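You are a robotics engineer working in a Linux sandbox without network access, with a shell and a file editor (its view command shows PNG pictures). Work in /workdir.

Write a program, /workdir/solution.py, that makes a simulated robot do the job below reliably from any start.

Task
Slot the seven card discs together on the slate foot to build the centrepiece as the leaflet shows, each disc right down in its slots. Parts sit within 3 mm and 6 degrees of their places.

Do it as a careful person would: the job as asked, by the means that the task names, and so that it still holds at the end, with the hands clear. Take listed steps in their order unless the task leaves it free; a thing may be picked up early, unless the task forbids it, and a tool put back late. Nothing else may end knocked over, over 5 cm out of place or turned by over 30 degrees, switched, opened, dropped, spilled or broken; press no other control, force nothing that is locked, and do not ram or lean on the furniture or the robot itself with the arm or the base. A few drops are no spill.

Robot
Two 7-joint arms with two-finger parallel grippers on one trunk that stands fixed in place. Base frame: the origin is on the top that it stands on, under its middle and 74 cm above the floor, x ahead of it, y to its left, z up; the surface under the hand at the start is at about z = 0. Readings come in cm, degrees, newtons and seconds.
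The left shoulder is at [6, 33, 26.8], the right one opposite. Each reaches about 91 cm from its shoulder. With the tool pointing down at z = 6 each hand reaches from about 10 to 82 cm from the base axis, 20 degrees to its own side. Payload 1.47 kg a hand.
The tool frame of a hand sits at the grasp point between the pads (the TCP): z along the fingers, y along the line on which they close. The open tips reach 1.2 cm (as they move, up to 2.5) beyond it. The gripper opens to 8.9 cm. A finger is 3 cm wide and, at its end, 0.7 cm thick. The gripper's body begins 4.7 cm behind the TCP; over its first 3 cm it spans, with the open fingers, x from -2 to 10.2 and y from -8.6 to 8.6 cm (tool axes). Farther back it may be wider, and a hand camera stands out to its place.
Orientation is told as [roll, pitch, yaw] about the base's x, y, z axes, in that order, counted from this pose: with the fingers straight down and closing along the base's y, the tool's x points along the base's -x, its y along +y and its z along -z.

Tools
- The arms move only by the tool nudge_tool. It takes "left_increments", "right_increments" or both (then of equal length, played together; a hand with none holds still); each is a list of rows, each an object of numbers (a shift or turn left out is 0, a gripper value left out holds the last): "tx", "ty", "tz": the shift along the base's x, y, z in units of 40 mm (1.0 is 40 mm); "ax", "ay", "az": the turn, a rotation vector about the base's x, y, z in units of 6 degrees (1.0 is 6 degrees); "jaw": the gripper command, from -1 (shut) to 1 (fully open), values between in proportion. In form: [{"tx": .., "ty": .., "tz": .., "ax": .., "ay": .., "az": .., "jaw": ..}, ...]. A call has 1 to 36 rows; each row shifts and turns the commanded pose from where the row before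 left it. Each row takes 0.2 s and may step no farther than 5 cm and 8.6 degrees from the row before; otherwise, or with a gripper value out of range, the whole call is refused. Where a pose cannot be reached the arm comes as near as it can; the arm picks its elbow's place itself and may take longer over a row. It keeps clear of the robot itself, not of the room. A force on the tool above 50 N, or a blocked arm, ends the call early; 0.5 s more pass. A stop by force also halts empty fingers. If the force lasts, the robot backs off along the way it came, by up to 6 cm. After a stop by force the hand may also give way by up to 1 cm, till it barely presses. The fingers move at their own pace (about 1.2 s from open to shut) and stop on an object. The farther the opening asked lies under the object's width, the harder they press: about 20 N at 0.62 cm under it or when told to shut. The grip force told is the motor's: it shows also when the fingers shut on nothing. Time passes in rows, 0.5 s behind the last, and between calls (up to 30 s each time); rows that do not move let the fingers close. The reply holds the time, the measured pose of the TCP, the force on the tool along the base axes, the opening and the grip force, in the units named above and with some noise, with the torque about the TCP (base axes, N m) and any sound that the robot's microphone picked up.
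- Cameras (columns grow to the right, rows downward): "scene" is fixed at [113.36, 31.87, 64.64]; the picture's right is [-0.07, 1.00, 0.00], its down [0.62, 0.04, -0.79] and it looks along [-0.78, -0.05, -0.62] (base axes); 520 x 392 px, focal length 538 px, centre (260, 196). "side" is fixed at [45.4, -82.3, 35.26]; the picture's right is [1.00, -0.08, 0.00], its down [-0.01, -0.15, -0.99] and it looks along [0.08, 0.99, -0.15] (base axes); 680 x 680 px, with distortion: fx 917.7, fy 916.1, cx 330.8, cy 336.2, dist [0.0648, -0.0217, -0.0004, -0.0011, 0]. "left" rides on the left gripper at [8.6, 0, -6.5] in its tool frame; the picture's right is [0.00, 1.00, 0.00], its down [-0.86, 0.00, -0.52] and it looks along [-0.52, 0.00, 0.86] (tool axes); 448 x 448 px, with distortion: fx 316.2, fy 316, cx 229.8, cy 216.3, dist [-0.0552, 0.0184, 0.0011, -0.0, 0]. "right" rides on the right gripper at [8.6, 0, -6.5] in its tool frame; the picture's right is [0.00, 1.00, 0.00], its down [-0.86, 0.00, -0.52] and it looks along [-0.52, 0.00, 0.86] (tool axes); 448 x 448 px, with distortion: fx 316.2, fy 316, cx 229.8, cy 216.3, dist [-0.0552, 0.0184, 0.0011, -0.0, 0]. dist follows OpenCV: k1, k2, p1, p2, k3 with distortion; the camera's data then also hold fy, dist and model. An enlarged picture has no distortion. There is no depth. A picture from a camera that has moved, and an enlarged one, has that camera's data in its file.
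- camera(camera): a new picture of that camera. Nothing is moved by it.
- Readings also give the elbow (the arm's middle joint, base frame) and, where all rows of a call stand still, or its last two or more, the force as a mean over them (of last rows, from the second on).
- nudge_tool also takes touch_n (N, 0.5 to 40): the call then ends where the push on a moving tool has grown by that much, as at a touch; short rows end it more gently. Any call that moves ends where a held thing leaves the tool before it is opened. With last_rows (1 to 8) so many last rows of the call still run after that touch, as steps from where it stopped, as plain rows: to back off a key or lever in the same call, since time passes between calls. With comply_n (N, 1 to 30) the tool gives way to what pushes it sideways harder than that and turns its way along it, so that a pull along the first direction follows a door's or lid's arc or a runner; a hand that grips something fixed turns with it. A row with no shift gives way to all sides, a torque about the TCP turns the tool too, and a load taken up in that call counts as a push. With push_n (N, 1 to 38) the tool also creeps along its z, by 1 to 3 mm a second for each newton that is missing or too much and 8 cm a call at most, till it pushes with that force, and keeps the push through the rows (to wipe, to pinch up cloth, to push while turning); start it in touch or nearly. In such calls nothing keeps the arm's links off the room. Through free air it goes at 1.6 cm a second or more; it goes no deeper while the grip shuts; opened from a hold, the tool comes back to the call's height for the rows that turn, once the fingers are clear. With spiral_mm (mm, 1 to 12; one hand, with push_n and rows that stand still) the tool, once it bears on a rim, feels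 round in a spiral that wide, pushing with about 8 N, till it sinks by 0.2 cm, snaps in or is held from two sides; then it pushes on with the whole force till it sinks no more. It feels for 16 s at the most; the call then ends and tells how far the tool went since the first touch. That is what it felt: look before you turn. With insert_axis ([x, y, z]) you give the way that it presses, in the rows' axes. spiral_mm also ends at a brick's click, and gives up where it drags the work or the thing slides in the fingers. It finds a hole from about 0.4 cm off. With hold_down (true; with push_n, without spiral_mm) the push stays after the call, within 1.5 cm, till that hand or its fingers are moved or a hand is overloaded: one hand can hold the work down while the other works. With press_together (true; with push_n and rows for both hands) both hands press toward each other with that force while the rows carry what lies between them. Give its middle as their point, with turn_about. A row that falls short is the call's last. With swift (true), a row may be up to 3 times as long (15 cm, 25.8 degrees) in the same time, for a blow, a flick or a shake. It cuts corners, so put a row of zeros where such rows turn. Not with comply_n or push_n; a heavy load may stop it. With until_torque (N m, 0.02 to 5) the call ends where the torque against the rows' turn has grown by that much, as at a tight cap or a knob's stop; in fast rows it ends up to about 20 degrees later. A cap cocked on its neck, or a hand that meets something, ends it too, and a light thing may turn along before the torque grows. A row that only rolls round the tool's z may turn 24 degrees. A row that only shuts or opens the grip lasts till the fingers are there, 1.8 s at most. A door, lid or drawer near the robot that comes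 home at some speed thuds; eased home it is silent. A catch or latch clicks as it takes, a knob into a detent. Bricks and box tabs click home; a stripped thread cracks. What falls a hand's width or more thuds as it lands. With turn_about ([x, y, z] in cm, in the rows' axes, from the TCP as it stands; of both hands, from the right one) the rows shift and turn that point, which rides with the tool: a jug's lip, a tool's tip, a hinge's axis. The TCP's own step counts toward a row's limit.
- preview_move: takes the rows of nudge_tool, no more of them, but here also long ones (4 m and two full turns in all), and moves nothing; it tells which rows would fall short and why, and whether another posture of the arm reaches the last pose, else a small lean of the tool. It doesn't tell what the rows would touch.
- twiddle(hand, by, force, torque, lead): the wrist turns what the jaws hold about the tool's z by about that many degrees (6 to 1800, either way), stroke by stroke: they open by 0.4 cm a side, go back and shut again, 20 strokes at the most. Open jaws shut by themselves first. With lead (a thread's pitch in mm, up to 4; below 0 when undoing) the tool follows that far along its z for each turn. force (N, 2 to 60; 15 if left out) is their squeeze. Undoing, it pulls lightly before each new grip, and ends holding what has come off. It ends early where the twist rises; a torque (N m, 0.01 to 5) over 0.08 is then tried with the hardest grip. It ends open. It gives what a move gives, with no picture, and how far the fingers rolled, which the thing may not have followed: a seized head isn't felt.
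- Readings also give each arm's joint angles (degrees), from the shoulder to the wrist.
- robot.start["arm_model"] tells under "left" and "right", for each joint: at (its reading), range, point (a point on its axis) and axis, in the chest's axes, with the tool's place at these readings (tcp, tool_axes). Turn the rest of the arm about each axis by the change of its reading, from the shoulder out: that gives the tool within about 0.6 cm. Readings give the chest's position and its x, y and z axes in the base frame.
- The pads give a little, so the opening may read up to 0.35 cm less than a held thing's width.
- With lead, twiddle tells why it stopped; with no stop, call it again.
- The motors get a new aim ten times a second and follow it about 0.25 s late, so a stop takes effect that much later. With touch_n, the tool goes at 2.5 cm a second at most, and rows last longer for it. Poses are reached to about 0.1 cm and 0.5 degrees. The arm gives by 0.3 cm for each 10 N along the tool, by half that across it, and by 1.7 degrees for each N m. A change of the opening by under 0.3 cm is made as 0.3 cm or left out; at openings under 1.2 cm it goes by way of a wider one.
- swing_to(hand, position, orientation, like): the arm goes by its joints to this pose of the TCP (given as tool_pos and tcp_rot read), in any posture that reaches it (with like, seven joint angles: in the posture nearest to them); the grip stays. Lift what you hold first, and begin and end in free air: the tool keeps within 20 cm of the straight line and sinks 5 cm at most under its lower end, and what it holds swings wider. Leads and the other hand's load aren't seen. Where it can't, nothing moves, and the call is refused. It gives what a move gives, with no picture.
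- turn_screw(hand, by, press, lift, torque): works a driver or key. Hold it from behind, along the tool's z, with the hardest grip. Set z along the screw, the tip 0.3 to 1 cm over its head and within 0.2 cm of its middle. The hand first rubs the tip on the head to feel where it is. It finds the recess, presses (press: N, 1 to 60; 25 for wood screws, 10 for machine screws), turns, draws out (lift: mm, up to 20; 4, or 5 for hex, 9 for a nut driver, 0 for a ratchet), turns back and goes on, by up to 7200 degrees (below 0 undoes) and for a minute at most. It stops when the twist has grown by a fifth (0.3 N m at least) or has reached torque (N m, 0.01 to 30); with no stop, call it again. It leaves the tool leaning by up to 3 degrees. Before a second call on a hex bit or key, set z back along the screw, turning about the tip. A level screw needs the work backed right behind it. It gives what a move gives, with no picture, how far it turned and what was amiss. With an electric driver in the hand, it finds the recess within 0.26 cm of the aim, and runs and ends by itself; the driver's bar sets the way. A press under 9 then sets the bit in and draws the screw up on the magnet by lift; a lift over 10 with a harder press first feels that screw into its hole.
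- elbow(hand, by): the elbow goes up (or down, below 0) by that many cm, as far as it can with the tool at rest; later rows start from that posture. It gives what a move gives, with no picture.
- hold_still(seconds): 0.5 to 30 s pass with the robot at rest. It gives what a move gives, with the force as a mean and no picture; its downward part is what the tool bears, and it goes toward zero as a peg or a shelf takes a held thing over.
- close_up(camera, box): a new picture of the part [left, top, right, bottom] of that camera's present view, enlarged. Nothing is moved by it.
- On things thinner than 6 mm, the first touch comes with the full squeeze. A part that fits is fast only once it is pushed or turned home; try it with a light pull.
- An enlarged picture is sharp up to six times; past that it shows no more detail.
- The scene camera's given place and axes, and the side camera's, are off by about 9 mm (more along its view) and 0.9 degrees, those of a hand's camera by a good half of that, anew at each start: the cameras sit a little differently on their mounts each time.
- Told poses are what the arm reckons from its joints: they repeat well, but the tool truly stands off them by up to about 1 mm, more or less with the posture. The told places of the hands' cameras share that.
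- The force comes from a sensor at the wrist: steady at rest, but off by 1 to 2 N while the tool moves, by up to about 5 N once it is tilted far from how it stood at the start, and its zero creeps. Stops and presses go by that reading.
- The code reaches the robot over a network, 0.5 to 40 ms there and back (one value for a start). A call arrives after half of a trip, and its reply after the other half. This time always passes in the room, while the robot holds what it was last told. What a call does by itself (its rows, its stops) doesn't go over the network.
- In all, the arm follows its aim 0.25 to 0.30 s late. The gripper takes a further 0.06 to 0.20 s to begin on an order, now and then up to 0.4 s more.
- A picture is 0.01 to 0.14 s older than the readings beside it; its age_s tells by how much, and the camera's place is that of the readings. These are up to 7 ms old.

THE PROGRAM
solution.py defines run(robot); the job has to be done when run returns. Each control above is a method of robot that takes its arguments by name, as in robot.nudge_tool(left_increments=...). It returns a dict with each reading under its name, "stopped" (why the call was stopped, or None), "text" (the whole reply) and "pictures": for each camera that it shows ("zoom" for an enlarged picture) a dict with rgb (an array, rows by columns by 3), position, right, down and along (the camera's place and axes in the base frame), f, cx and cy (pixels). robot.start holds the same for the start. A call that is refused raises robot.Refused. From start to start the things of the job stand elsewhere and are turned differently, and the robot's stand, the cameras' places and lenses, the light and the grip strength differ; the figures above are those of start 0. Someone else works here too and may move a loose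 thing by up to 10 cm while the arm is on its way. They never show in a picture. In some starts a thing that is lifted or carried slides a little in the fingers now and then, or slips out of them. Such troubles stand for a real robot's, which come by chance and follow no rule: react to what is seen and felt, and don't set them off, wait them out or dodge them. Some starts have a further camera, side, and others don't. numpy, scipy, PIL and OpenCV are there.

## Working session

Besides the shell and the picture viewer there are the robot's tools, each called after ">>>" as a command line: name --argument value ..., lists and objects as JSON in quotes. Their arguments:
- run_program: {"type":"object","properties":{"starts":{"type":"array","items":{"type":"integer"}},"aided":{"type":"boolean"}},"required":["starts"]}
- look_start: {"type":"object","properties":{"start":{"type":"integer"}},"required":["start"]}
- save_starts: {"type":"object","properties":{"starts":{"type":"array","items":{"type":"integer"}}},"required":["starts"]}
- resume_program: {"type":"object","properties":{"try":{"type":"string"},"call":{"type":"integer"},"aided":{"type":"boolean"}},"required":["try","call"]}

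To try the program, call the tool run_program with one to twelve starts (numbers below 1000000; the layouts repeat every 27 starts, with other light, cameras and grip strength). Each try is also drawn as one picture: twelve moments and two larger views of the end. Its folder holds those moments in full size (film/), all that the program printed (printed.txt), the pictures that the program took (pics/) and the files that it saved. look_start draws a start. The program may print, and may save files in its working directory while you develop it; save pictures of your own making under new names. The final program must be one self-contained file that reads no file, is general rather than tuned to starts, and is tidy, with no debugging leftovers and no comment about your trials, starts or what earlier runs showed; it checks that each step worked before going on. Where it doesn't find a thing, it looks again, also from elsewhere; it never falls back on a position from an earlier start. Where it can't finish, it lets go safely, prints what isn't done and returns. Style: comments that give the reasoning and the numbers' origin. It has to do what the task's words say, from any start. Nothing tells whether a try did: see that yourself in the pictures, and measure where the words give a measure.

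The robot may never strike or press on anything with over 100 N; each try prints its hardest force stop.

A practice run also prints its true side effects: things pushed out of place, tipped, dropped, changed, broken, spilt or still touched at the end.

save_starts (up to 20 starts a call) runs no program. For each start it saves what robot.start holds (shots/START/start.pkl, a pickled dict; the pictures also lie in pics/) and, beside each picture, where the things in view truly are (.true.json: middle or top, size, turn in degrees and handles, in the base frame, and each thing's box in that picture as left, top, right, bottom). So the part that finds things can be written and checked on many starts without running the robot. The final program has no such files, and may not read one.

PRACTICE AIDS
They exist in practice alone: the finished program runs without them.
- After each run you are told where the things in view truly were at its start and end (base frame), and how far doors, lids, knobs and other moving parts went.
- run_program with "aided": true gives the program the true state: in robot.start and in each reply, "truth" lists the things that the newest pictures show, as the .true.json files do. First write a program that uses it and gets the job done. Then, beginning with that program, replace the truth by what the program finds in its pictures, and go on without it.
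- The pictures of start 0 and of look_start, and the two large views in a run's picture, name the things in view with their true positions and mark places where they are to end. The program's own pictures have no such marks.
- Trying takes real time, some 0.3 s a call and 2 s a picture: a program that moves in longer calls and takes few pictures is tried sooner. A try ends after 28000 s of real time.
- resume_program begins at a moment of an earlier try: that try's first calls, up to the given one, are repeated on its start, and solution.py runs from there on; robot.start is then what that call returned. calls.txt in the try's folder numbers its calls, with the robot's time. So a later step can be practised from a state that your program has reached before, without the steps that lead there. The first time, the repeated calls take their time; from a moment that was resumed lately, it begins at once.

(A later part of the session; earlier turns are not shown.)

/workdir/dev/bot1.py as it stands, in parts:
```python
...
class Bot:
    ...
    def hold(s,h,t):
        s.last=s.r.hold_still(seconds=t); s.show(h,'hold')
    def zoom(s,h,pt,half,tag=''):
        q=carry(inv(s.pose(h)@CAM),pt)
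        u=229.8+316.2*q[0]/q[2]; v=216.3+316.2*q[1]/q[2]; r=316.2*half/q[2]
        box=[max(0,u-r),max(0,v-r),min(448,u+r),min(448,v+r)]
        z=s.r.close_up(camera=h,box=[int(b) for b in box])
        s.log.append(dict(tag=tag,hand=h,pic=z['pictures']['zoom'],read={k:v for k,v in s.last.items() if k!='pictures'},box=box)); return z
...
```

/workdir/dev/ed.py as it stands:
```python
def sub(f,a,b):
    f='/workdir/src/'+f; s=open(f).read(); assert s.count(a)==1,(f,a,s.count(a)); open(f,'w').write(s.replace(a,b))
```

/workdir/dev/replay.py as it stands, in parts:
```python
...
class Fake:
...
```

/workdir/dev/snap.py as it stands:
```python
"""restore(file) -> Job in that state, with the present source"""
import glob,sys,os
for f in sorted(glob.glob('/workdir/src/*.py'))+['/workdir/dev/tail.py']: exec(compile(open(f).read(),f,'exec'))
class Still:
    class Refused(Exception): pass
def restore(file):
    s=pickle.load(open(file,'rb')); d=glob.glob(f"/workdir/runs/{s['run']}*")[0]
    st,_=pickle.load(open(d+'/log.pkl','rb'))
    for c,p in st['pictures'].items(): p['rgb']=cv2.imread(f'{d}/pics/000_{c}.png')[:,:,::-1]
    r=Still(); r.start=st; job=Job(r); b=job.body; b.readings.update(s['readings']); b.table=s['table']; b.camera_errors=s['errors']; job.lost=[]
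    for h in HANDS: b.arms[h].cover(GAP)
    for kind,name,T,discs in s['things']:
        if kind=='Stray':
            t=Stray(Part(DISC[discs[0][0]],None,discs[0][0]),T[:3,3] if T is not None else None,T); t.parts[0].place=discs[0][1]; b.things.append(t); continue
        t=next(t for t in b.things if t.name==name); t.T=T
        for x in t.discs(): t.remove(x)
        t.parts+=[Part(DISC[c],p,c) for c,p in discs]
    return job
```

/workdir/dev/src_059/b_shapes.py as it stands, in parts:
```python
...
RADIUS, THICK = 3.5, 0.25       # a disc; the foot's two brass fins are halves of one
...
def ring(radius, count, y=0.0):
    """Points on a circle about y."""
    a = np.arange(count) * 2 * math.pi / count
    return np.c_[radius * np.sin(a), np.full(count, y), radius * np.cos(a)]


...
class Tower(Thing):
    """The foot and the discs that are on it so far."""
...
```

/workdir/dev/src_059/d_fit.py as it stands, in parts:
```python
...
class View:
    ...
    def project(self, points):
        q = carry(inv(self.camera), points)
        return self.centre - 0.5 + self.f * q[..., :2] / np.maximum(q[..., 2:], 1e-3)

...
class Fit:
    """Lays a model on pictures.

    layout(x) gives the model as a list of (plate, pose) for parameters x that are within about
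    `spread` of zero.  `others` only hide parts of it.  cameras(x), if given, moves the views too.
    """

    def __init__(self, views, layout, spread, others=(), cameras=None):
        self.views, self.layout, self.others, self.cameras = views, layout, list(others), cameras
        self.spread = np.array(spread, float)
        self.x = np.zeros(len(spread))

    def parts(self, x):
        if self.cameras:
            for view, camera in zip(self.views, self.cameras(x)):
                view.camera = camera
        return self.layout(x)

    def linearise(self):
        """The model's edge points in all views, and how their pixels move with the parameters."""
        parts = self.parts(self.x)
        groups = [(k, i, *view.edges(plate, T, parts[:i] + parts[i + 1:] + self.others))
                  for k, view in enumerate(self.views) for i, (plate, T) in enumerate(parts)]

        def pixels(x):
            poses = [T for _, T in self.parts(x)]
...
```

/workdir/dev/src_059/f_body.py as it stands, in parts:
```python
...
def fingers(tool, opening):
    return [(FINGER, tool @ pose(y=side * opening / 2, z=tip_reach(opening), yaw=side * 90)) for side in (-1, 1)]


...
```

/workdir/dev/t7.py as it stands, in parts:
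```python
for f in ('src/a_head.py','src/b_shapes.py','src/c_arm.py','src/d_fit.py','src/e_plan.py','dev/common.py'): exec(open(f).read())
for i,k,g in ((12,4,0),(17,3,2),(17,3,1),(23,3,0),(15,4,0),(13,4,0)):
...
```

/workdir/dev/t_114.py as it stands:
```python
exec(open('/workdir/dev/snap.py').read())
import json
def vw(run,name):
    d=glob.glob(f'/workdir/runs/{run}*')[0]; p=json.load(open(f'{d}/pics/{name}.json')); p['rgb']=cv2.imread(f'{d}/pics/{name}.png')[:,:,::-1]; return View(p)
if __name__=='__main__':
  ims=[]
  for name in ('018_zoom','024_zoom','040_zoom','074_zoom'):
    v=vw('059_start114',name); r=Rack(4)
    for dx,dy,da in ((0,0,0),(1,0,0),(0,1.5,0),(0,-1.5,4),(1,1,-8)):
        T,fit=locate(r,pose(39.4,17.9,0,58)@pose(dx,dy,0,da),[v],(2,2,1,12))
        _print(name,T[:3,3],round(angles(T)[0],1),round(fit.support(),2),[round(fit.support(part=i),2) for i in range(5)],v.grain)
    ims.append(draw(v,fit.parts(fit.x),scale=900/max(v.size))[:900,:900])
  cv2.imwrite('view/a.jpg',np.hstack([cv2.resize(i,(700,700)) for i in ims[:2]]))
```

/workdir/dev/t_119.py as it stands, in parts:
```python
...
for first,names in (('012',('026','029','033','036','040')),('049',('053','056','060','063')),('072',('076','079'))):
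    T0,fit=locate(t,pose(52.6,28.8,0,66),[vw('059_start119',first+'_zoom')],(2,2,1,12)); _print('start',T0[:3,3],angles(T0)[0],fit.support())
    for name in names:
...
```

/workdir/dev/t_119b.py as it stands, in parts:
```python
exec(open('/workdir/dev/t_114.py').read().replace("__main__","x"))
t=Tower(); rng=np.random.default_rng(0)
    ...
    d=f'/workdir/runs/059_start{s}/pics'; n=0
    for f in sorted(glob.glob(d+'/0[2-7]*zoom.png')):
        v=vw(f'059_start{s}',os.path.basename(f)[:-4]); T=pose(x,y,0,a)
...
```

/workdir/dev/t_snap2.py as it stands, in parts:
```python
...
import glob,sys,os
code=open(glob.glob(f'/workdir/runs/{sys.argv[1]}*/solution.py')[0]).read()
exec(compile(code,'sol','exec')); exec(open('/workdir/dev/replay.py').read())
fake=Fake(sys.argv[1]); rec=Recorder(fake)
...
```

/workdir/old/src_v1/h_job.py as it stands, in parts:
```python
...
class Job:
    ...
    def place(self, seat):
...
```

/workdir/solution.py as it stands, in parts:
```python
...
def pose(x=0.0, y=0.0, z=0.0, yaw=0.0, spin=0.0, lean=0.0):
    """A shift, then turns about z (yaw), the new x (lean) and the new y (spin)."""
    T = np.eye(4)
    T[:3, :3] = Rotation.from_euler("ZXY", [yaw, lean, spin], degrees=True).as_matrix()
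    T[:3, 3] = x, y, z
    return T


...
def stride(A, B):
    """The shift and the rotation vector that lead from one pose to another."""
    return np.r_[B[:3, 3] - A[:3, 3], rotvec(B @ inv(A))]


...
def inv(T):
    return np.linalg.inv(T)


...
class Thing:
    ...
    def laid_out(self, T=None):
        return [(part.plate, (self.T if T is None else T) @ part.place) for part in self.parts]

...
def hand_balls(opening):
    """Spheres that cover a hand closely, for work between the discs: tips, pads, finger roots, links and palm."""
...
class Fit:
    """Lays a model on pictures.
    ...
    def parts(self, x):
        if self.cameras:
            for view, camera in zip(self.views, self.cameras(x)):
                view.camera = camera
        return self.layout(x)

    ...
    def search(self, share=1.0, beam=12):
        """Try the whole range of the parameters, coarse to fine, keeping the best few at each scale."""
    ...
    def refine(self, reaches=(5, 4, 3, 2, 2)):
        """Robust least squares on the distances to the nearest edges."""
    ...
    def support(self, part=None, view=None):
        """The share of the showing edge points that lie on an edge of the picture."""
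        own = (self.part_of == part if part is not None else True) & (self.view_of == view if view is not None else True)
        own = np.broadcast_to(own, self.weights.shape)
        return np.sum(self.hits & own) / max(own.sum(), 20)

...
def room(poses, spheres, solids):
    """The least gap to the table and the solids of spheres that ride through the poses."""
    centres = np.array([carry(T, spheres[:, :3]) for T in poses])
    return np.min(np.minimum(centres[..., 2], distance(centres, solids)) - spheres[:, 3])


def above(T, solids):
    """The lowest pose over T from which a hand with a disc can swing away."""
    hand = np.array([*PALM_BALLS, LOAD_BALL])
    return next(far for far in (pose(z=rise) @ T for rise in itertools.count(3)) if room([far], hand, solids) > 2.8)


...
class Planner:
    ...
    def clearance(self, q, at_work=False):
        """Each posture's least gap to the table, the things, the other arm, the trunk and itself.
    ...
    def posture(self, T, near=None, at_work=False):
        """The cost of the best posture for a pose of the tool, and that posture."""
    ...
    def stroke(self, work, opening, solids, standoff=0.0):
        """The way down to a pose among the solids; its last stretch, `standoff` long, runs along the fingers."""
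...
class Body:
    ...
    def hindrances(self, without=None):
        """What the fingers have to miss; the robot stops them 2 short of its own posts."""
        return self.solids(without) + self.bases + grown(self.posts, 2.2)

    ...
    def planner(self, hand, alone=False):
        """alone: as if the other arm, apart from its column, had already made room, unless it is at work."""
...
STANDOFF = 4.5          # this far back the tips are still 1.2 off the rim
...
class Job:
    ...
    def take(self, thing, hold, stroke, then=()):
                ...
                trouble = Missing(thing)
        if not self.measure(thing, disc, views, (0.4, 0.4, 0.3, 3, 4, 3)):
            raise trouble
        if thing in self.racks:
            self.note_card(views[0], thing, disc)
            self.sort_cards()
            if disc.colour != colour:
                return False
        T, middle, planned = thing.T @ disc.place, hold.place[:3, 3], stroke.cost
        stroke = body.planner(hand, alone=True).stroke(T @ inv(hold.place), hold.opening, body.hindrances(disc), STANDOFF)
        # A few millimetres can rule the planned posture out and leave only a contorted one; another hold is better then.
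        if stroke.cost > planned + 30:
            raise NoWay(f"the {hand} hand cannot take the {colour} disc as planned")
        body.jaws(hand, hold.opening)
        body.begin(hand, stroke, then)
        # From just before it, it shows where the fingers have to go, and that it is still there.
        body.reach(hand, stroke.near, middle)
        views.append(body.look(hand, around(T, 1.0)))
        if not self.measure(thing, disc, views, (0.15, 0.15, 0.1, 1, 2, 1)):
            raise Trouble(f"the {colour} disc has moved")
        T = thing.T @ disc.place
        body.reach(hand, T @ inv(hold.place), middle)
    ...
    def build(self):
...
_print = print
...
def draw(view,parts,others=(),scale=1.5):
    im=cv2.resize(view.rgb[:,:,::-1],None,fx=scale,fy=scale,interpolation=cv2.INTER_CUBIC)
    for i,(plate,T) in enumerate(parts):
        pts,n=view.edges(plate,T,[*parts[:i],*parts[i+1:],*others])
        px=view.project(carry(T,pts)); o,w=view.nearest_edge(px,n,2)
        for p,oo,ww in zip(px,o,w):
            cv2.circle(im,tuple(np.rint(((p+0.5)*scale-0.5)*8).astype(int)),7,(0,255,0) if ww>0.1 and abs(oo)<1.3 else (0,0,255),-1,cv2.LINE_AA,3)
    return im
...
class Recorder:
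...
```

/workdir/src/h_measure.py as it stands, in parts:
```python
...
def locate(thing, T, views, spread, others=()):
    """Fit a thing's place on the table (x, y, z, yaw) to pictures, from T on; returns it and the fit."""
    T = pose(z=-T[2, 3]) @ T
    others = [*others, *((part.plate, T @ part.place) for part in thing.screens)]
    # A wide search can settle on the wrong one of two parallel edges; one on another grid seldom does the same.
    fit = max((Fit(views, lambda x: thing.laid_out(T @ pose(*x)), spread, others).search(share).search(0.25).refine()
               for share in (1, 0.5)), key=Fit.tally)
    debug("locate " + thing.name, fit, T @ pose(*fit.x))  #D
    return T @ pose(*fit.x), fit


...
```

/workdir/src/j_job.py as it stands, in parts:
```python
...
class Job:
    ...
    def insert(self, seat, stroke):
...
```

```bash
cd /workdir; for s in 126 130; do echo == $s; grep -B14 -A6 "Setback" runs/060_start$s/full.txt | cut -c1-170; done; for s in 132 133 134; do echo == $s; grep "choose\|Setback\|=====" runs/060_start$s/full.txt | cut -c1-170 | head -9; done; cat src/e_plan.py
```

```text
== 126
   card [ 0.37  0.24 -0.13] [30, 11, 42, 21] [237, 237, 132, 168]
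   card [ 0.64  0.11 -0.5 ] [2, 47, 152, 50] [233, 233, 121, 167]
   card [ 0.18  0.33 -0.24] [94, 31, 9, 32] [115, 115, 229, 193]
find rack for 3 0 0.94 0.18 [ 27.5 -47.5] 142
   seen 0.64 [ 28.  -46.5] 142
[2] locate rack for 3 [ 27.85 -47.13   0.51] [142.3   0.    0. ] support [0.75] 844 
   parts [0.32, 0.79, 0.82, 0.85]
   card [ 0.58  0.11 -0.42] [1, 33, 126, 43] [251, 251, 140, 179]
   card [ 0.19  0.38 -0.2 ] [101, 37, 10, 27] [91, 91, 206, 181]
   card [ 0.27  0.21 -0.08] [49, 9, 22, 31] [258, 258, 148, 196]
===== pink 53.5
choose 18.4 rack for 4 left  tilt 0 route 3.0
[3] locate foot [ 28.3  -27.99  -0.3 ] [143.   0.   0.] support [0.93] 436 
[4] locate foot [ 28.45 -27.54  -0.26] [142.9   0.    0. ] support [0.53] 430 
Setback: the foot is not where it was
DEV at call 36 67.4
find foot 0 1.47 -0.02 [ 28.28 -28.17] 151
   seen 1.15 [ 28.78 -28.17] 143
[5] locate foot [ 28.8 -28.    0.4] [142.1   0.    0. ] support [0.92] 537 
   parts [0.91, 0.92]
===== pink 77.9
== 130
   card [ 0.59  0.1  -0.55] [2, 37, 133, 48] [246, 246, 131, 176]
   card [ 0.3   0.15 -0.21] [38, 5, 32, 37] [248, 248, 158, 199]
   card [ 0.34  0.6  -0.27] [132, 85, 62, 6] [172, 172, 191, 209]
find rack for 3 0 1.8 0.29 [57.  44.5] 12
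   seen 0.7 [57.  43.5] 10
[2] locate rack for 3 [56.43 44.06 -0.1 ] [10.9  0.   0. ] support [0.86] 910 
   parts [0.6, 0.92, 0.94, 0.92]
   card [0.25 0.05 0.06] [51, 3, 33, 56] [244, 244, 165, 196]
   card [ 0.01  0.31 -0.01] [162, 58, 1, 66] [129, 129, 236, 205]
   card [ 0.55  0.13 -0.35] [3, 26, 108, 37] [259, 259, 157, 204]
===== pink 40.1
choose 19.4 rack for 3 left  tilt 0 route 4.1
[3] locate foot [43.68 30.09 -0.13] [50.1  0.   0. ] support [0.92] 433 
[4] locate foot [43.59 30.17 -0.18] [50.1  0.   0. ] support [0.54] 440 
Setback: the foot is not where it was
DEV at call 31 49.5
find foot 0 1.57 -0.22 [44.01 30.18] 53
   seen 1.17 [44.51 30.18] 50
[5] locate foot [43.97 29.96 -0.14] [50.1  0.   0. ] support [0.94] 387 
   parts [0.95, 0.94]
===== pink 57.3
== 132
===== pink 61.8
choose 18.9 rack for 3 left  tilt 0 route 3.8
===== pink 134.2
choose 61.0 rack for 4 left  tilt 30 route 30.7
Setback: the left hand cannot take the pink disc as planned
===== pink 149.5
choose 80.2 rack for 4 right  tilt 30 route 45.1
===== grey 259.2
choose 23.8 rack for 3 left  tilt 0 route 3.7
== 133
===== pink 41.2
choose 18.5 rack for 3 left  tilt 0 route 3.4
===== pink 137.2
choose 37.2 rack for 4 left  tilt 15 route 15.9
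Setback: the left hand cannot take the pink disc as planned
===== pink 145.1
choose 56.2 rack for 4 left  tilt 15 route 16.2
===== grey 200.5
choose 38.1 rack for 4 left  tilt 15 route 12.6
== 134
===== pink 42.1
choose 18.6 rack for 3 left  tilt 0 route 3.5
===== pink 118.8
choose 42.5 rack for 4 left  tilt 0 route 4.7
Setback: the left hand cannot take the pink disc as planned
===== pink 139.9
choose 52.8 rack for 4 left  tilt 0 route 4.3
Setback: the left hand cannot take the pink disc as planned
===== pink 173.3


# ---------------------------------------------------------------- ways through free air

def room(poses, spheres, solids):
    """The least gap to the table and the solids of spheres that ride through the poses."""
    centres = np.array([carry(T, spheres[:, :3]) for T in poses])
    return np.min(np.minimum(centres[..., 2], distance(centres, solids)) - spheres[:, 3])


def above(T, solids):
    """The lowest pose over T from which a hand with a disc can swing away."""
    hand = np.array([*PALM_BALLS, LOAD_BALL])
    return next(far for far in (pose(z=rise) @ T for rise in itertools.count(3)) if room([far], hand, solids) > 2.8)


def glide(*poses):
    """Poses about 1 cm and 5 degrees apart along straight moves through the given ones."""
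    found = []
    for a, b in zip(poses, poses[1:]):
        step = stride(a, b)
        for share in np.linspace(0, 1, 2 + int(np.abs(step / (1, 1, 1, 5, 5, 5)).max())):
            found.append(pose(*a[:3, 3]) @ twist(share * step) @ pose(*-a[:3, 3]) @ a)
    return found


def circles(spheres):
    """Points round the outlines of spheres as seen from above."""
    spheres = np.reshape(spheres, (-1, 1, 4))
    return np.reshape(spheres[..., :2] + spheres[..., 3:] * ring(1, 12)[:, ::2], (-1, 2))


def hull(points):
    return points[ConvexHull(points).vertices]


def outside(points, area):
    """How far points lie, as seen from above, beyond the sides of a convex area."""
    return (points[..., :2] @ area.equations[:, :2].T + area.equations[:, 2]).max(-1)


def shrunk(points, margin, inner):
    """The corners of the convex area round the points, drawn in by a margin; `inner` stays inside it."""
    return HalfspaceIntersection(ConvexHull(points).equations + (0, 0, margin), inner).intersections


# A hand swings to `far`, comes straight down to `near` and goes on to `work`.
Stroke = namedtuple("Stroke", "cost work near far at_work at_far", defaults=[np.inf] + 5 * [None])


class Planner:
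    """Picks postures for one arm, and ways between them, that keep clear of all that is known."""

    def __init__(self, arm, solids, spheres, area, floor, comfort, failed):
        self.arm, self.solids, self.spheres, self.area, self.floor = arm, solids, spheres, area, floor
        self.comfort = comfort      # a swing that passes closer than this to anything costs more
        self.failed = failed        # poses at which this hand's work has come to nothing
        self.top = corners(solids)[:, 2].max() if solids else 0.0

    def clearance(self, q, at_work=False):
        """Each posture's least gap to the table, the things, the other arm, the trunk and itself.

        A hand at work is left to a closer check against the table and the things.
        """
        arm = self.arm
        centres = arm.centres(q)
        own = (arm.link >= 2) & ~(at_work & (np.arange(len(arm.link)) == len(arm.link) - 1))
        points, radii = centres[:, own], arm.radii[own]
        gaps = points[..., 2] - self.floor * (arm.link[own] >= 4)
        low = points[..., 2] - radii < self.top + 6
        gaps[low] = np.minimum(gaps[low], distance(points[low], self.solids))
        gaps[:, at_work & (arm.link[own] == 7)] = np.inf
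        to_robot = cdist(points.reshape(-1, 3), self.spheres[:, :3]) - self.spheres[:, 3]
        gaps = np.minimum(gaps, to_robot.min(1).reshape(gaps.shape))
        far, near = arm.link >= 5, arm.link <= 2
        folded = np.linalg.norm(centres[:, far, None] - centres[:, None, near], axis=3) - arm.radii[near]
        return np.minimum((gaps - radii).min(1), (folded.min(2) - arm.radii[far]).min(1))

    def overhang(self, q):
        """How far each posture sticks out of the area that is known to be free of walls; below 0 if it stays inside."""
        return (outside(self.arm.centres(q), self.area) + self.arm.radii)[:, self.arm.link >= 2].max(1)

    def risk(self, q, at_work=False):
        # The robot stops of its own accord where these spheres come within about 1 cm of its other parts.
        gap, overhang = self.clearance(q, at_work), self.overhang(q)
        tight = np.maximum(5 - gap, 0) ** 2 / 2 + 20 * np.maximum(2.2 - gap, 0)
        return np.where((gap > 1) & (overhang < 0.5), tight + np.maximum(overhang + 3, 0) ** 2 / 2, np.inf)

    def posture(self, T, near=None, at_work=False):
        """The cost of the best posture for a pose of the tool, and that posture."""
        q = self.arm.postures(T)
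        if not len(q):
            return np.inf, None
        cost = self.arm.strain(q)
        if near is not None:
            cost = cost + np.abs(q - near).max(1) / 8
        # The least strained ones, and a sample of the rest in case those run into something.
        order = np.argsort(cost)
        some = np.r_[order[:4], order[4::1 + len(q) // 60]]
        cost = cost[some] + self.risk(q[some], at_work)
        return cost.min(), q[some[np.argmin(cost)]]

    def discredit(self, T):
        """What a pose costs for being like those that have failed."""
        return sum(25 * (np.linalg.norm(T - there) < 1.5) + 10 * (np.linalg.norm(T - there) < 8) for there in self.failed)

    def stroke(self, work, opening, solids, standoff=0.0):
        """The way down to a pose among the solids; its last stretch, `standoff` long, runs along the fingers."""
        near, hand = work @ pose(z=-standoff), hand_balls(opening)
        path = [work, work @ pose(z=-standoff / 2)] + [pose(z=rise) @ near for rise in (0, 1.5, 3, 5, 7, 10, 13)]
        # The parts' places are known to about a millimetre.
        gap = room(path, hand, solids)
        if gap < 0.12:
            return Stroke()
        far = above(near, self.solids)
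        cost, at_work = self.posture(work, at_work=True)
        more, at_far = self.posture(far, near=at_work) if cost < np.inf else (np.inf, None)
        if more < np.inf:
            more += self.risk(np.linspace(at_work, at_far, 6)[1:-1], at_work=True).max() / 2
        return Stroke(cost + more + 30 * max(0.5 - gap, 0) + self.discredit(work), work, near, far, at_work, at_far)

    def swing_cost(self, a, b, margin):
        """The cost of turning all joints evenly from a to b."""
        travel = np.abs(b - a).max()
        q = np.linspace(a, b, 3 + int(travel / 3))
        tool = self.arm.frames(q)[:, 7, :3, 3]
        # swing_to itself refuses to bow out by 20 cm or to sag by 5.
        bow = np.linalg.norm(tool - np.linspace(tool[0], tool[-1], len(q)), axis=1).max()
        if bow > 15 or tool[:, 2].min() < min(tool[0, 2], tool[-1, 2]) - 3.5:
            return np.inf
        gap, overhang = self.clearance(q), self.overhang(q)
        if gap.min() < margin or overhang.max() > max(overhang[0], 0) + 1:
            return np.inf
        return 1 + travel / 60 + np.sum(np.maximum(self.comfort - gap, 0) ** 2 + np.maximum(overhang + 3, 0) ** 2) / 10

    def stops(self, start, goal, shuffle):
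        """Postures that a way may lead through: higher up, and more or less far out from the column."""
        found, column = [], self.arm.shoulder[:2]
        for q, rise, pull in itertools.product((start, goal), (8, 20, 35), (0, 1)):
            T = self.arm.tool(q)
            out = T[:2, 3] - column
            found.append(self.posture(pose(*pull * (36 * unit(out) - out), rise) @ T, near=q)[1])
        found = [q for q in found if q is not None]
        ends = [start, goal] + found
        for _ in range(12 + shuffle):
            a, b = (ends[i] for i in RANDOM.integers(len(ends), size=2))
            found.append(a + (b - a) * RANDOM.uniform(0.3, 0.7) + RANDOM.normal(0, shuffle / 4, 7))
        return [q for q in found if np.all((q > self.arm.low + 3) & (q < self.arm.high - 3)) and np.abs(q - start).max() > 3]

    def way(self, start, goal, refused=()):
        """The postures to swing through, by a cheapest-first search that tests swings only when it must."""
        margin = min(2.0, self.clearance(np.array([start, goal])).min() - 0.3)
        for shuffle in (0, 40, 100):
            nodes = [start, goal] + self.stops(start, goal, shuffle)
            queue, reached = [(0.0, 0.0, True, [0])], set()
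            while queue:
                _, cost, tested, path = heapq.heappop(queue)
                here = nodes[path[-1]]
                if path[-1] in reached:
                    continue
                still = 0 if path[-1] == 1 else 1 + np.abs(goal - here).max() / 60
                if not tested:
                    cost += self.swing_cost(nodes[path[-2]], here, margin)
                    # Awkward stops are shunned, and so are first swings like those that the robot has refused.
                    cost += 0 if path[-1] == 1 else self.arm.strain(here[None])[0] / 10
                    cost += 10 * (len(path) == 2 and any(np.allclose(here, q, atol=5) for q in refused))
                    if cost < np.inf:
                        heapq.heappush(queue, (cost + still, cost, True, path))
                elif path[-1] == 1:
                    return [nodes[i] for i in path[1:]]
                else:
                    reached.add(path[-1])
                    for i in set(range(len(nodes))) - reached:
                        least = (2 - (i == 1)) + (np.abs(nodes[i] - here).max() + np.abs(goal - nodes[i]).max()) / 60
                        heapq.heappush(queue, (cost + least, cost, False, path + [i]))
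        raise NoWay("no clear way for the arm")
```

```bash
cd /workdir; cat src/c_arm.py | sed -n 1,128p; cat dev/replay.py; python3 dev/pic.py 060_start126 28-36 2 500; cp view/a.jpg view/b.jpg;  python3 dev/pic.py 060_start130 24-31 2 500; python3 -c "
import cv2,numpy as np
cv2.imwrite('view/a.jpg',np.vstack([cv2.imread('view/b.jpg'),cv2.imread('view/a.jpg')]))"
```

```text
# ---------------------------------------------------------------- the arms' geometry

def balls(a, b, radius, count):
    """Spheres (x, y, z, radius) strung from a to b."""
    return [(*p, radius) for p in np.linspace(a, b, count)]


# Points on the seven joint axes and the TCP, from the shoulder, with all joints at zero
# (robot.start["arm_model"] turned back to zero).  Joints 1, 3, 5, 7 then turn about z and
# the others about y; the left arm is the right one's mirror image.
JOINTS = np.array([[0, 0, 0], [0, 0, 0], [0, 0, 29.3], [5.25, 0, 29.3],
                   [-2.5, 0, 63.55], [-2.5, 0, 63.55], [-10.1, 0, 73.25]])
TCP_AT_ZERO = pose(-10.1, 0, 88.24, yaw=180)
# Spheres that cover the column and links 1 to 6 in that posture, sized from the arm's outlines in pictures.
LINK_BALLS = [balls((0, 0, -20), (0, 0, -11), 5.0, 3) + [(0, 0, -26.8, 7.0), (-6.5, 0, -23.5, 3.0)],
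              [(0, 0, -6.5, 5.2), (0, -2.3, 0, 5.4)],
              balls((0, 7.5, 0), (0, 7.5, 11.3), 5.4, 3) + balls((0, 0, 10), (0, 0, 18), 5.0, 2),
              [(0, 1, 26, 5.0), (5.25, 2.3, 29.3, 5.2)],
              balls((5.25, -6.6, 29.3), (-2.5, -6.6, 37.5), 5.0, 3) + [(-2.5, -5, 44, 4.8)]
              + balls((-2.5, 0, 40), (-2.5, 0, 47), 4.8, 2),
              [(-2.5, -2.5, 52, 4.3), (-2.5, -5, 57.5, 4.0), (-2.5, -4.8, 63.5, 4.4)],
              balls((-2.5, 0.7, 63.5), (-10.1, 0.7, 63.5), 4.5, 2) + [(-10.1, 0, 69, 4.3)]]
# The same in the tool's frame: gripper body, camera and its stalk, and the box opposite.
PALM_BALLS = (balls((0, -2, -9), (0, 2, -9), 3.8, 2) + [(0, 0, -14, 4.5)]
              + [(9.7, 0, -7.6, 2.3), (6, 0, -10.5, 1.5), (-4.7, 0, -11, 2.5)])
LOAD_BALL = (0, 0, 3.0, 4.2)      # the fingers and a disc, even one that has slid down by 1
# The trunk between the arms, in the base frame: socket, bracket and the mast leaning back.
TRUNK_BALLS = np.array([(0, 0, 3, 5), (0, 0, 8, 4.5), (5.3, 0, 11.3, 2.8), (-5, 0, 12, 4.5)]
                       + balls((-1, 0, 14), (-16, 0, 80), 2.5, 14))
FULL_OPENING = 8.9


def tip_reach(opening):
    """How far the fingertips lie beyond the TCP: on their 5.5 cm links they go from 1.2 (open) to 2.5."""
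    return 1.2 + math.sqrt(5.5 ** 2 - (3.55 - (FULL_OPENING - opening) / 2) ** 2) - 4.2


def hand_balls(opening):
    """Spheres that cover a hand closely, for work between the discs: tips, pads, finger roots, links and palm."""
    tip, pad = tip_reach(opening), opening / 2
    finger = [(x, pad + radius, tip - back, radius)
              for radius, backs, count in ((0.4, (0.4, 1.0), 5), (0.85, (1.9, 2.8), 3), (1.4, (4.4,), 2))
              for back in backs for x in np.linspace(-1, 1, count) * max(1.55 - radius, 0.5)]
    finger += balls((0, pad + 2.4, tip - 6.1), (0, 3.5, -9), 2.0, 3)[:2]
    return np.array(finger + [(x, -y, z, radius) for x, y, z, radius in finger] + PALM_BALLS)


def turn(axis, degrees):
    """Rotation matrices about x, y or z (axis 0, 1, 2) for an array of angles."""
    K = np.cross(np.eye(3), np.eye(3)[axis])
    a = np.radians(degrees)[..., None, None]
    return np.eye(3) + np.sin(a) * K + (1 - np.cos(a)) * (K @ K)


class Arm:
    """Forward and inverse kinematics of one arm, for many postures at once."""

    def __init__(self, model, chest):
        self.low, self.high = np.array(model["range"]).T
        self.shoulder = np.add(chest, model["point"][0])
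        self.mirror = np.sign(model["axis"][0][2])
        self.signs = np.where(np.arange(7) % 2, 1.0, self.mirror)
        self.cover(FULL_OPENING)

    def cover(self, opening):
        """Lay out the spheres for this opening; the last one takes in the fingers and a disc in them."""
        knuckle = opening / 2 + 2.6
        links = LINK_BALLS + [PALM_BALLS + balls((0, -knuckle, -4.7), (0, knuckle, -4.7), 2.2, 2) + [LOAD_BALL]]
        self.link = np.array([i for i, link in enumerate(links) for _ in link])
        self.local = np.array([(x, y * self.mirror, z, 1) for link in links for x, y, z, _ in link])
        self.radii = np.array([ball[3] for link in links for ball in link])

    def frames(self, q):
        """Poses of the column, links 1 to 6 and the tool: (postures, 8, 4, 4)."""
        q = np.atleast_2d(q) * self.signs
        T = np.tile(pose(*self.shoulder), (len(q), 8, 1, 1))
        for i in range(7):
            step = np.tile(np.eye(4), (len(q), 1, 1))
            step[:, :3, :3] = turn(1 if i % 2 else 2, q[:, i])
            step[:, :3, 3] = JOINTS[i] - step[:, :3, :3] @ JOINTS[i]
            T[:, i + 1] = T[:, i] @ step
        T[:, 7] = T[:, 7] @ TCP_AT_ZERO
        return T

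    def tool(self, q):
        return self.frames(q)[0, 7]

    def centres(self, q):
        """Where the covering spheres are: (postures, spheres, 3)."""
        return np.einsum("nsij,sj->nsi", self.frames(q)[:, self.link, :3], self.local)

    def postures(self, T):
        """All postures that put the tool at T, with joint 7 as the free parameter."""
        q7 = np.arange(-170.0, 170.0, 0.5)
        R6 = (T @ inv(TCP_AT_ZERO))[:3, :3] @ turn(2, -q7)
        wrist = T[:3, 3] - self.shoulder - R6 @ (TCP_AT_ZERO[:3, 3] - JOINTS[4])
        upper, fore = JOINTS[3], JOINTS[4] - JOINTS[3]
        with np.errstate(invalid="ignore"):
            # The wrist's distance from the shoulder fixes the elbow's bend.
            cos = (np.sum(wrist ** 2, 1) - upper @ upper - fore @ fore) / (2 * math.hypot(*upper) * math.hypot(*fore))
            q4 = np.degrees(np.arccos(cos) + math.atan2(upper[0], upper[2]) - math.atan2(fore[0], fore[2]))
            # The line from shoulder to wrist, seen from link 4 and from link 6, gives joints 5 and 6.
            v = turn(1, -q4) @ upper + fore
            w = np.einsum("nji,nj->ni", R6, wrist)
            bend = np.degrees(np.arcsin(-w[:, 1] / v[:, 0]))
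        found = []
        for q5 in (bend, wrap(180 - bend)):
            q6 = wrap(np.degrees(np.arctan2(np.cos(np.radians(q5)) * v[:, 0], v[:, 2]) - np.arctan2(w[:, 0], w[:, 2])))
            R3 = R6 @ turn(1, -q6) @ turn(2, -q5) @ turn(1, -q4)
            for s in (1, -1):
                q1 = np.degrees(np.arctan2(s * R3[:, 1, 2], s * R3[:, 0, 2]))
                q2 = s * np.degrees(np.arccos(np.clip(R3[:, 2, 2], -1, 1)))
                q3 = np.degrees(np.arctan2(s * R3[:, 2, 1], -s * R3[:, 2, 0]))
                found.append(np.c_[q1, q2, q3, q4, q5, q6, q7] * self.signs)
        q = np.vstack(found)
        return q[np.all((q > self.low + 3) & (q < self.high - 3), axis=1)]

    def strain(self, q):
        """How awkward postures are: twisted out of the upright plane, stretched, or near a joint's stop.

        A hand that is folded back meets the forearm from about -50 degrees of joint 6 on.
        """
        twisted = np.abs(q[:, 2]) / 15 + np.abs(wrap(q[:, 4], 180)) / 15 + 3 * (np.abs(q[:, 4]) > 90)
        stretched = np.maximum(50 - q[:, 3], 0) ** 2 / 150 + np.maximum(-15 - q[:, 5], 0) ** 2 / 15
        cramped = np.sum(np.maximum(30 - np.minimum(q - self.low, self.high - q), 0) ** 2, 1) / 150
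        return twisted + stretched + cramped + np.maximum(np.abs(q[:, 6]) - 90, 0) ** 2 / 1000
"""load(run) -> start, log with pictures put back; Fake(run) replays them in order."""
import pickle,cv2,glob,os
def load(run):
    d=glob.glob(f'/workdir/runs/{run}*')[0]
    st,L=pickle.load(open(d+'/log.pkl','rb'))
    for c,p in st['pictures'].items(): p['rgb']=cv2.imread(f'{d}/pics/000_{c}.png')[:,:,::-1]
    files=iter(sorted((f for f in glob.glob(d+'/pics/*.png') if '/000_' not in f),key=lambda f:int(os.path.basename(f).split('_')[0])))
    for name,k,r in L:
        if isinstance(r,str): continue
        for c,p in r.get('pictures',{}).items():
            p['file']=next(files); assert p['file'].endswith(c+'.png'); p['rgb']=cv2.imread(p['file'])[:,:,::-1]
    return st,L
class Fake:
    class Refused(Exception): pass
    def __init__(s,run): s.start,s.L=load(run); s.i=0
    def __getattr__(s,name):
        def call(**k):
            if s.i>=len(s.L): raise SystemExit('end of log')
            n,kk,r=s.L[s.i]; s.i+=1
            if n!=name: raise SystemExit(f'diverged at {s.i}: {name} vs {n}')
            if isinstance(r,str): raise s.Refused(r)
            return r
        return call
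[32, 36]
[24, 25, 28, 31]
```

View /workdir/view/a.jpg

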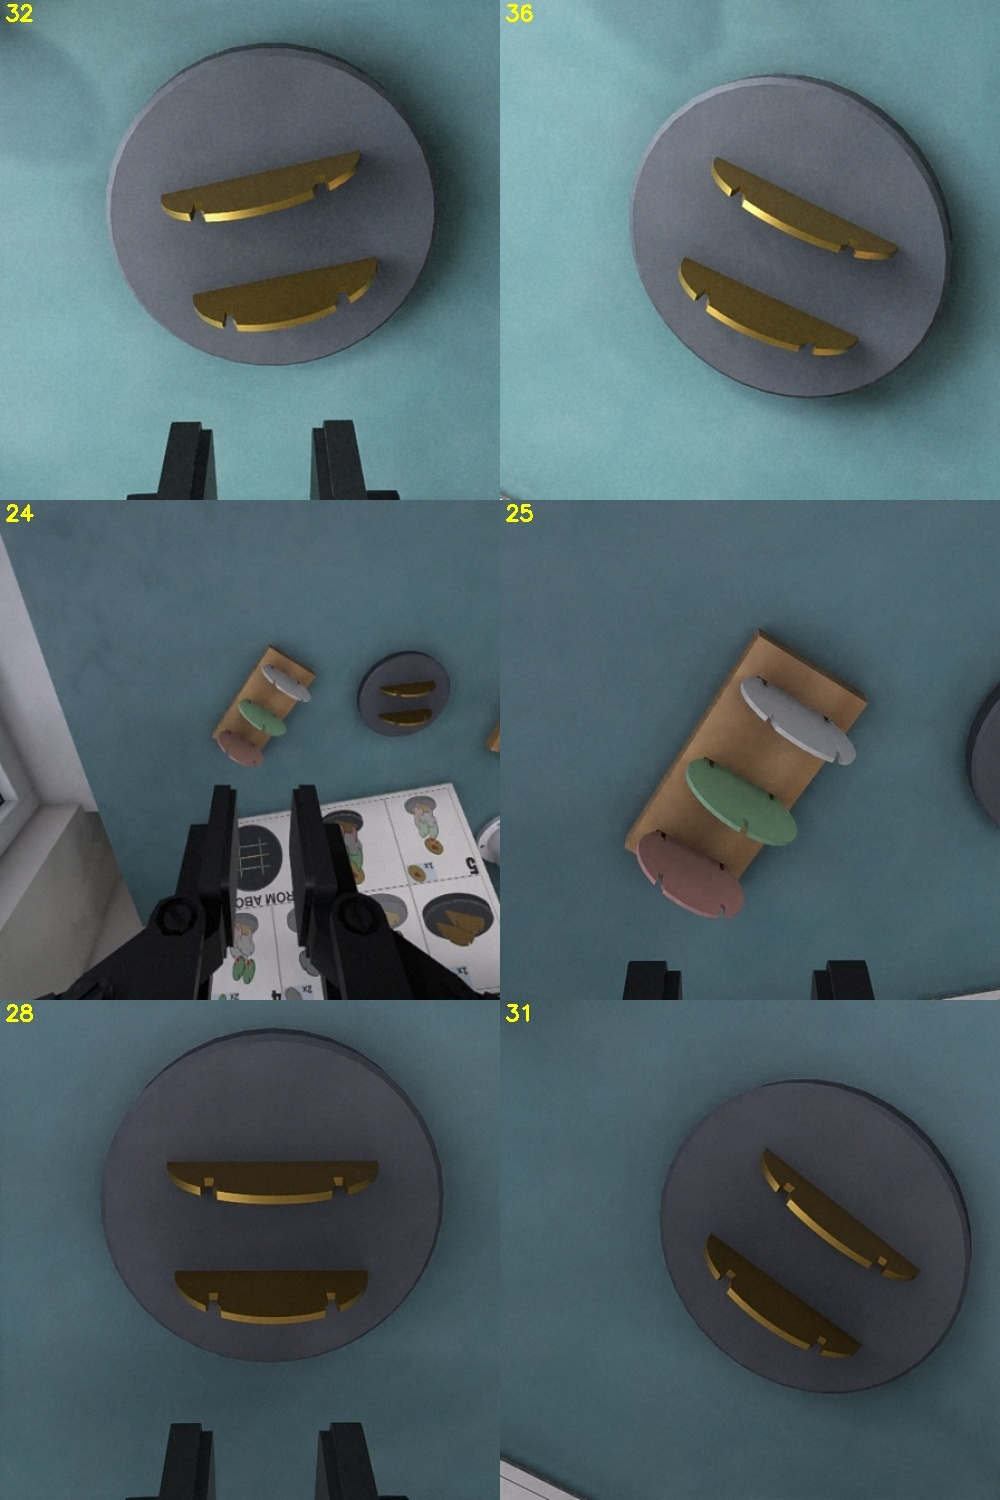

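```bash
cd /workdir; cat > dev/t_grab.py <<'E'
"""python3 dev/t_grab.py RUN upto : pickle inputs of each locate up to a call"""
import glob,sys,os
code=open(glob.glob(f'/workdir/runs/{sys.argv[1]}*/solution.py')[0]).read()
exec(compile(code,'sol','exec')); exec(open('/workdir/dev/replay.py').read())
fake=Fake(sys.argv[1]); rec=Recorder(fake); _locate=locate
def locate(thing,T,views,spread,others=()):
    out=_locate(thing,T,views,spread,others)
    if fake.i>=int(sys.argv[2]):
        v=views[0]; scr=[*others,*((p.plate,pose(z=-T[2,3])@T@p.place) for p in thing.screens)]; T=pose(z=-T[2,3])@T
        mk=lambda: Fit(views,lambda x:thing.laid_out(T@pose(*x)),spread,scr)
        for share in (1,.5,.25):
            f=mk(); f.search(share); a=f.x.copy(); f.search(.25); b=f.x.copy(); f.refine(); s=f.support(); c=f.x.copy(); f.search(.25).refine()
            _print(share,a,b,c,round(s,2),'again',f.x,round(f.support(),2))
        cv2.imwrite('/workdir/view/a.jpg',draw(v,out[1].parts(out[1].x),scale=2)); os._exit(0)
    return out
Job(rec).build()
E
python3 -u dev/t_grab.py 060_start126 36; python3 -u dev/t_grab.py 060_start130 31
cat > dev/t_take.py <<'E'
import glob,sys,os
code=open(glob.glob(f'/workdir/runs/{sys.argv[1]}*/solution.py')[0]).read()
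code=code.replace("""        T, middle, planned = thing.T @ disc.place, hold.place[:3, 3], stroke.cost
""","""        T, middle, planned = thing.T @ disc.place, hold.place[:3, 3], stroke.cost; old = stroke
""").replace("""        if stroke.cost > planned + 30:
""","""        if stroke.cost > planned + 30:
            report(self, hand, old, stroke, T @ inv(hold.place), hold, disc)
""")
exec(compile(code,'sol','exec')); exec(open('/workdir/dev/replay.py').read())
def report(self,hand,old,new,work,hold,disc):
    b=self.body; p=b.planner(hand,alone=True)
    _print('old',old.cost,old.at_work,old.at_far,'\nnew',new.cost,new.at_work,new.at_far, 'moved',stride(old.work,work))
    for w in (old.work,work):
        near=w@pose(z=-STANDOFF); path=[w,w@pose(z=-STANDOFF/2)]+[pose(z=r)@near for r in (0,1.5,3,5,7,10,13)]
        c,q=p.posture(w,old.at_work,True)
        _print(' gap',room(path,hand_balls(hold.opening),b.hindrances(disc)),'near-old',c,q,'clear',p.clearance(old.at_work[None],True),p.clearance(old.at_far[None]), 'far',p.posture(above(near,p.solids),q)[0], 'free',p.posture(w,None,True))
    if fake.i>=int(sys.argv[2]): os._exit(0)
fake=Fake(sys.argv[1]); Job(Recorder(fake)).build()
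E
(python3 -u dev/t_take.py 060_start133 80 > /tmp/a.txt &  python3 -u dev/t_take.py 060_start134 99 > /tmp/b.txt; wait; python3 -u dev/t_take.py 060_start132 88); cat /tmp/a.txt /tmp/b.txt
```

```text
1 [ 0.15 -0.54 -0.72 -0.25] [ 0.15 -0.76 -0.62 -0.25] [ 0.24 -0.6  -0.26 -0.08] 0.53 again [ 0.25 -0.35 -0.25 -0.04] 0.95
0.5 [ 0.15 -0.54 -0.72 -0.25] [ 0.15 -0.76 -0.62 -0.25] [ 0.24 -0.6  -0.26 -0.08] 0.53 again [ 0.25 -0.35 -0.25 -0.04] 0.95
0.25 [ 0.24 -0.24  0.06 -0.02] [ 0.24 -0.24  0.06 -0.02] [ 0.25 -0.35 -0.25 -0.04] 0.95 again [ 0.25 -0.35 -0.25 -0.04] 0.95
1 [-0.64 -0.29 -0.13 -0.05] [-0.64 -0.05 -0.04 -0.05] [-0.66 -0.   -0.18  0.09] 0.54 again [-0.66 -0.   -0.18  0.09] 0.54
0.5 [-0.64 -0.29 -0.13 -0.05] [-0.64 -0.05 -0.04 -0.05] [-0.66 -0.   -0.18  0.08] 0.54 again [-0.66 -0.   -0.18  0.09] 0.54
0.25 [-0.55 -0.29 -0.13 -0.04] [-0.63 -0.26 -0.12 -0.05] [-0.66 -0.25 -0.18  0.08] 0.93 again [-0.66 -0.25 -0.18  0.08] 0.93
old 14.302899699264346 [ 77.57 -16.64   0.59 162.42   0.3   64.22  -0.  ] [ 74.82 -25.78   3.1  150.5    1.03  85.25  -1.  ] 
new inf [ 77.65 -19.21   0.96 163.85   0.82  63.42  -0.  ] [  2.85 -69.09  62.12 147.84  35.13 105.14 -49.  ] moved [-0.24 -0.05  0.15 -1.92 -0.25  0.01]
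 gap 1.9425078408433167 near-old 2.130027794298354 [ 77.57 -16.64   0.59 162.42   0.3   64.22  -0.  ] clear [3.45] [2.81] far 10.58945101748849 free (2.130027794298354, array([ 77.57, -16.64,   0.59, 162.42,   0.3 ,  64.22,  -0.  ]))
 gap 2.160605715757022 near-old 3.6732871513292364 [ 77.65 -19.21   0.96 163.85   0.82  63.42  -0.  ] clear [3.45] [2.81] far 18.05076786599482 free (3.35210616499577, array([ 77.65, -19.21,   0.96, 163.85,   0.82,  63.42,  -0.  ]))
old 16.325962286076443 [ 65.93 -18.27  -0.47 163.64 -10.08  48.19 -22.  ] [ 81.21 -32.14 -12.37 151.73 -13.    74.17 -18.5 ] 
new inf [ 65.79 -20.43   0.17 165.38  -8.33  46.54 -22.5 ] [ -8.31 110.78 129.38 143.14 -57.7  138.94  48.5 ] moved [-0.58 -0.21  0.06 -2.27  0.2   0.33]
 gap 0.9909739742818053 near-old 1.7684475901552805 [ 65.93 -18.27  -0.47 163.64 -10.08  48.19 -22.  ] clear [6.47] [3.36] far 12.367975849966143 free (1.7684475901552805, array([ 65.93, -18.27,  -0.47, 163.64, -10.08,  48.19, -22.  ]))
 gap 1.3271578104636501 near-old 2.57879548761347 [ 65.79 -20.43   0.17 165.38  -8.33  46.54 -22.5 ] clear [6.47] [3.36] far 35.10626897965334 free (2.3078341516275436, array([ 65.79, -20.43,   0.17, 165.38,  -8.33,  46.54, -22.5 ]))
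old 37.81719505808286 [142.18 -98.6  -75.48 173.21 -76.57 100.24  73.  ] [148.09 -87.91 -45.52 161.83 -46.5  100.59  72.5 ] 
new inf [ 120.44   -6.74  -31.36  153.17  171.97  -31.24 -146.5 ] [150.81 -90.66 -44.81 162.7  -47.95 102.27  75.5 ] moved [-0.45 -0.15  0.02 -1.59 -0.68 -0.02]
 gap 1.1990542552988455 near-old 20.73726518904446 [142.18 -98.6  -75.48 173.21 -76.57 100.24  73.  ] clear [3.96] [3.49] far 14.573609357778928 free (20.73726518904446, array([142.18, -98.6 , -75.48, 173.21, -76.57, 100.24,  73.  ]))
 gap 1.468423156667992 near-old 23.517820984267004 [ 144.61 -107.79  -77.09  174.15  -80.73  108.45   75.5 ] clear [3.96] [3.49] far 15.37059288107151 free (35.91894907474756, array([ 120.44,   -6.74,  -31.36,  153.17,  171.97,  -31.24, -146.5 ]))
Setback: the left hand cannot take the pink disc as planned
old 48.538909283022875 [ 147.11 -111.13  -77.68  172.35  -80.66  112.44 -103.5 ] [ 149.92  -88.2   -45.91  161.54  -46.95  100.85 -106.  ] 
new inf [  22.73   -8.33   56.97  152.14 -167.07  -32.89    6.  ] [ 141.69  -80.68  -42.91  162.78  -42.45   93.27 -112.5 ] moved [-0.03  0.    0.01 -0.13 -0.16 -0.  ]
 gap 1.4435959547257613 near-old 21.169452742368943 [ 143.44  -97.4   -75.34  172.94  -76.3    99.   -106.  ] clear [4.91] [2.89] far 15.194788445793467 free (21.03196514014495, array([ 147.11, -111.13,  -77.68,  172.35,  -80.66,  112.44, -103.5 ]))
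 gap 1.4700401188555645 near-old 20.98473635267709 [ 143.98  -99.13  -75.61  172.99  -76.98  100.7  -105.5 ] clear [4.91] [2.89] far 15.309122733373945 free (32.36170623516726, array([  22.73,   -8.33,   56.97,  152.14, -167.07,  -32.89,    6.  ]))
```

```bash
cd /workdir; cat > dev/t_119c.py <<'E'
exec(open('/workdir/dev/t_114.py').read().replace("__main__","x"))
t=Tower(); rng=np.random.default_rng(int(sys.argv[1]))
feet={'059_start112':(47.9,22.4,16),'059_start113':(45.8,28,71),'059_start115':(13.9,1.9,-74),'059_start116':(46.7,24.3,48),'059_start117':(44,27.2,32),'059_start118':(50.9,25,66),'059_start119':(52.6,28.8,66),'059_start120':(27.3,-34.2,-7),'059_start121':(16.4,1.8,-84),'059_start122':(48.7,31.5,25),'059_start123':(22.5,-29.3,-38),
'060_start124':(50.2,31.8,71),'060_start126':(28.2,-28,-38),'060_start127':(23.5,-26.4,-10),'060_start129':(41.4,27.8,76),'060_start130':(43.8,30.3,50),'060_start131':(18.2,-3,-96),'060_start135':(49.6,31.6,47)}
S=(2,2,2,5)
def mk(v,T,x=None):
    f=Fit([v],lambda x:t.laid_out(T@pose(*x)),S,[(p.plate,T@p.place) for p in t.screens])
    if x is not None: f.x=x
    return f
res={}
for s,(x,y,a) in feet.items():
    d=f'/workdir/runs/{s}/pics'; n=0
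    for f in sorted(glob.glob(d+'/0[2-7]*zoom.png')):
        v=vw(s,os.path.basename(f)[:-4]); T=pose(x,y,0,a)
        px=v.project(T[:3,3]+(0,0,2))
        if np.abs(px-v.size/2).max()>70 or v.camera[2,3]>36: continue
        n+=1
        if n>5: break
        for k in range(2):
            T0=T@pose(*rng.normal(0,0.5,2),0,rng.normal(0,0.7)); F={}
            one={sh:mk(v,T0).search(sh).search(.25).refine() for sh in (1,.5,.25)}
            B=lambda *fs:max(fs,key=Fit.tally)
            hop=lambda f:B(f,*(mk(v,T0,f.x+(0,h,0,0)).refine() for h in (-THICK,THICK)))
            F['1']=one[1]; F['1,.5']=B(one[1],one[.5]); F['1,.25']=B(one[1],one[.25]); F['1,.5,.25']=B(*one.values()); F['1hop']=hop(one[1]); F['1,.5hop']=hop(F['1,.5']); F['allhop']=hop(F['1,.5,.25'])
            best=B(*F.values())
            if best.support()<0.7: continue
            for name,f in F.items(): res.setdefault(name,[]).append(np.abs(f.x-best.x)[:3].max()<0.15)
for k in res: _print(k,np.sum(res[k]),len(res[k]))
E
python3 dev/t_119c.py 1 > /tmp/a.txt & python3 dev/t_119c.py 2; wait; cat /tmp/a.txt
```

```text
1 146 156
1,.5 152 156
1,.25 153 156
1,.5,.25 154 156
1hop 150 156
1,.5hop 156 156
allhop 156 156
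1 145 156
1,.5 151 156
1,.25 152 156
1,.5,.25 154 156
1hop 150 156
1,.5hop 155 156
allhop 156 156
```

```bash
cd /workdir; python3 - <<'E'
import sys; sys.path.insert(0,'dev')
from ed import sub
sub('h_measure.py','''    # A wide search can settle on the wrong one of two parallel edges; one on another grid seldom does the same.
    fit = max((Fit(views, lambda x: thing.laid_out(T @ pose(*x)), spread, others).search(share).search(0.25).refine()
               for share in (1, 0.5)), key=Fit.tally)
''','''
    def begun(x=0.0):
        return Fit(views, lambda x: thing.laid_out(T @ pose(*x)), spread, others, x)

    # A wide search can miss what a narrower one finds, or settle on the wrong one of a plate's two rims.
    fit = max((begun().search(share).search(0.25).refine() for share in (1, 0.5)), key=Fit.tally)
    if spread[0] > THICK:
        hops = np.pad(ring(THICK, 4)[:, ::2], ((0, 0), (0, 2)))
        fit = max([fit] + [begun(fit.x + hop).refine() for hop in hops], key=Fit.tally)
''')
sub('d_fit.py','''    `spread` of zero.  `others` only hide parts of it.  cameras(x), if given, moves the views too.
    """

    def __init__(self, views, layout, spread, others=(), cameras=None):
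        self.views, self.layout, self.others, self.cameras = views, layout, list(others), cameras
        self.spread = np.array(spread, float)
        self.x = np.zeros(len(spread))

    def parts(self, x):
        if self.cameras:
            for view, camera in zip(self.views, self.cameras(x)):
                view.camera = camera
        return self.layout(x)
''','''    `spread` of zero.  `others` only hide parts of it.
    """

    def __init__(self, views, layout, spread, others=(), x=0.0):
        self.views, self.layout, self.others = views, layout, list(others)
        self.spread = np.array(spread, float)
        self.x = x + np.zeros(len(spread))
''')
sub('e_plan.py','''    def stroke(self, work, opening, solids, standoff=0.0):
        """The way down to a pose among the solids; its last stretch, `standoff` long, runs along the fingers."""''','''    def stroke(self, work, opening, solids, standoff=0.0, like=None):
        """The way down to a pose among the solids, best in a posture like one given; its last stretch runs along the fingers."""''')
sub('e_plan.py','''self.posture(work, at_work=True)''','''self.posture(work, like, at_work=True)''')
sub('j_job.py','''        T, middle, planned = thing.T @ disc.place, hold.place[:3, 3], stroke.cost
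        stroke = body.planner(hand, alone=True).stroke(T @ inv(hold.place), hold.opening, body.hindrances(disc), STANDOFF)
''','''        T, middle, planned = thing.T @ disc.place, hold.place[:3, 3], stroke
        stroke = body.planner(hand, alone=True).stroke(T @ inv(hold.place), hold.opening, body.hindrances(disc), STANDOFF,
                                                       planned.at_work)
''')
sub('j_job.py','''stroke.cost > planned + 30''','''stroke.cost > planned.cost + 30''')
E
grep -n "cameras=\|\.parts(" src/*.py dev/tail.py | cut -c1-150
```

```text
src/d_fit.py:115:        parts = self.parts(self.x)
src/d_fit.py:120:            poses = [T for _, T in self.parts(x)]
src/h_measure.py:107:        found.append((fit.support(), fit.parts(fit.x)[0][1]))
src/h_measure.py:116:        found.append((fit.slot_support(), fit.parts(fit.x)[0][1]))
src/j_job.py:536:    def views_across(self, cameras=(), also=np.zeros((0, 3)), near=None):
src/j_job.py:547:    def look_across(self, seat, cameras=()):
dev/tail.py:25:        im=np.hstack([cv2.resize(draw(v, fit.parts(fit.x), fit.others),(672,672)) for v in fit.views])
```

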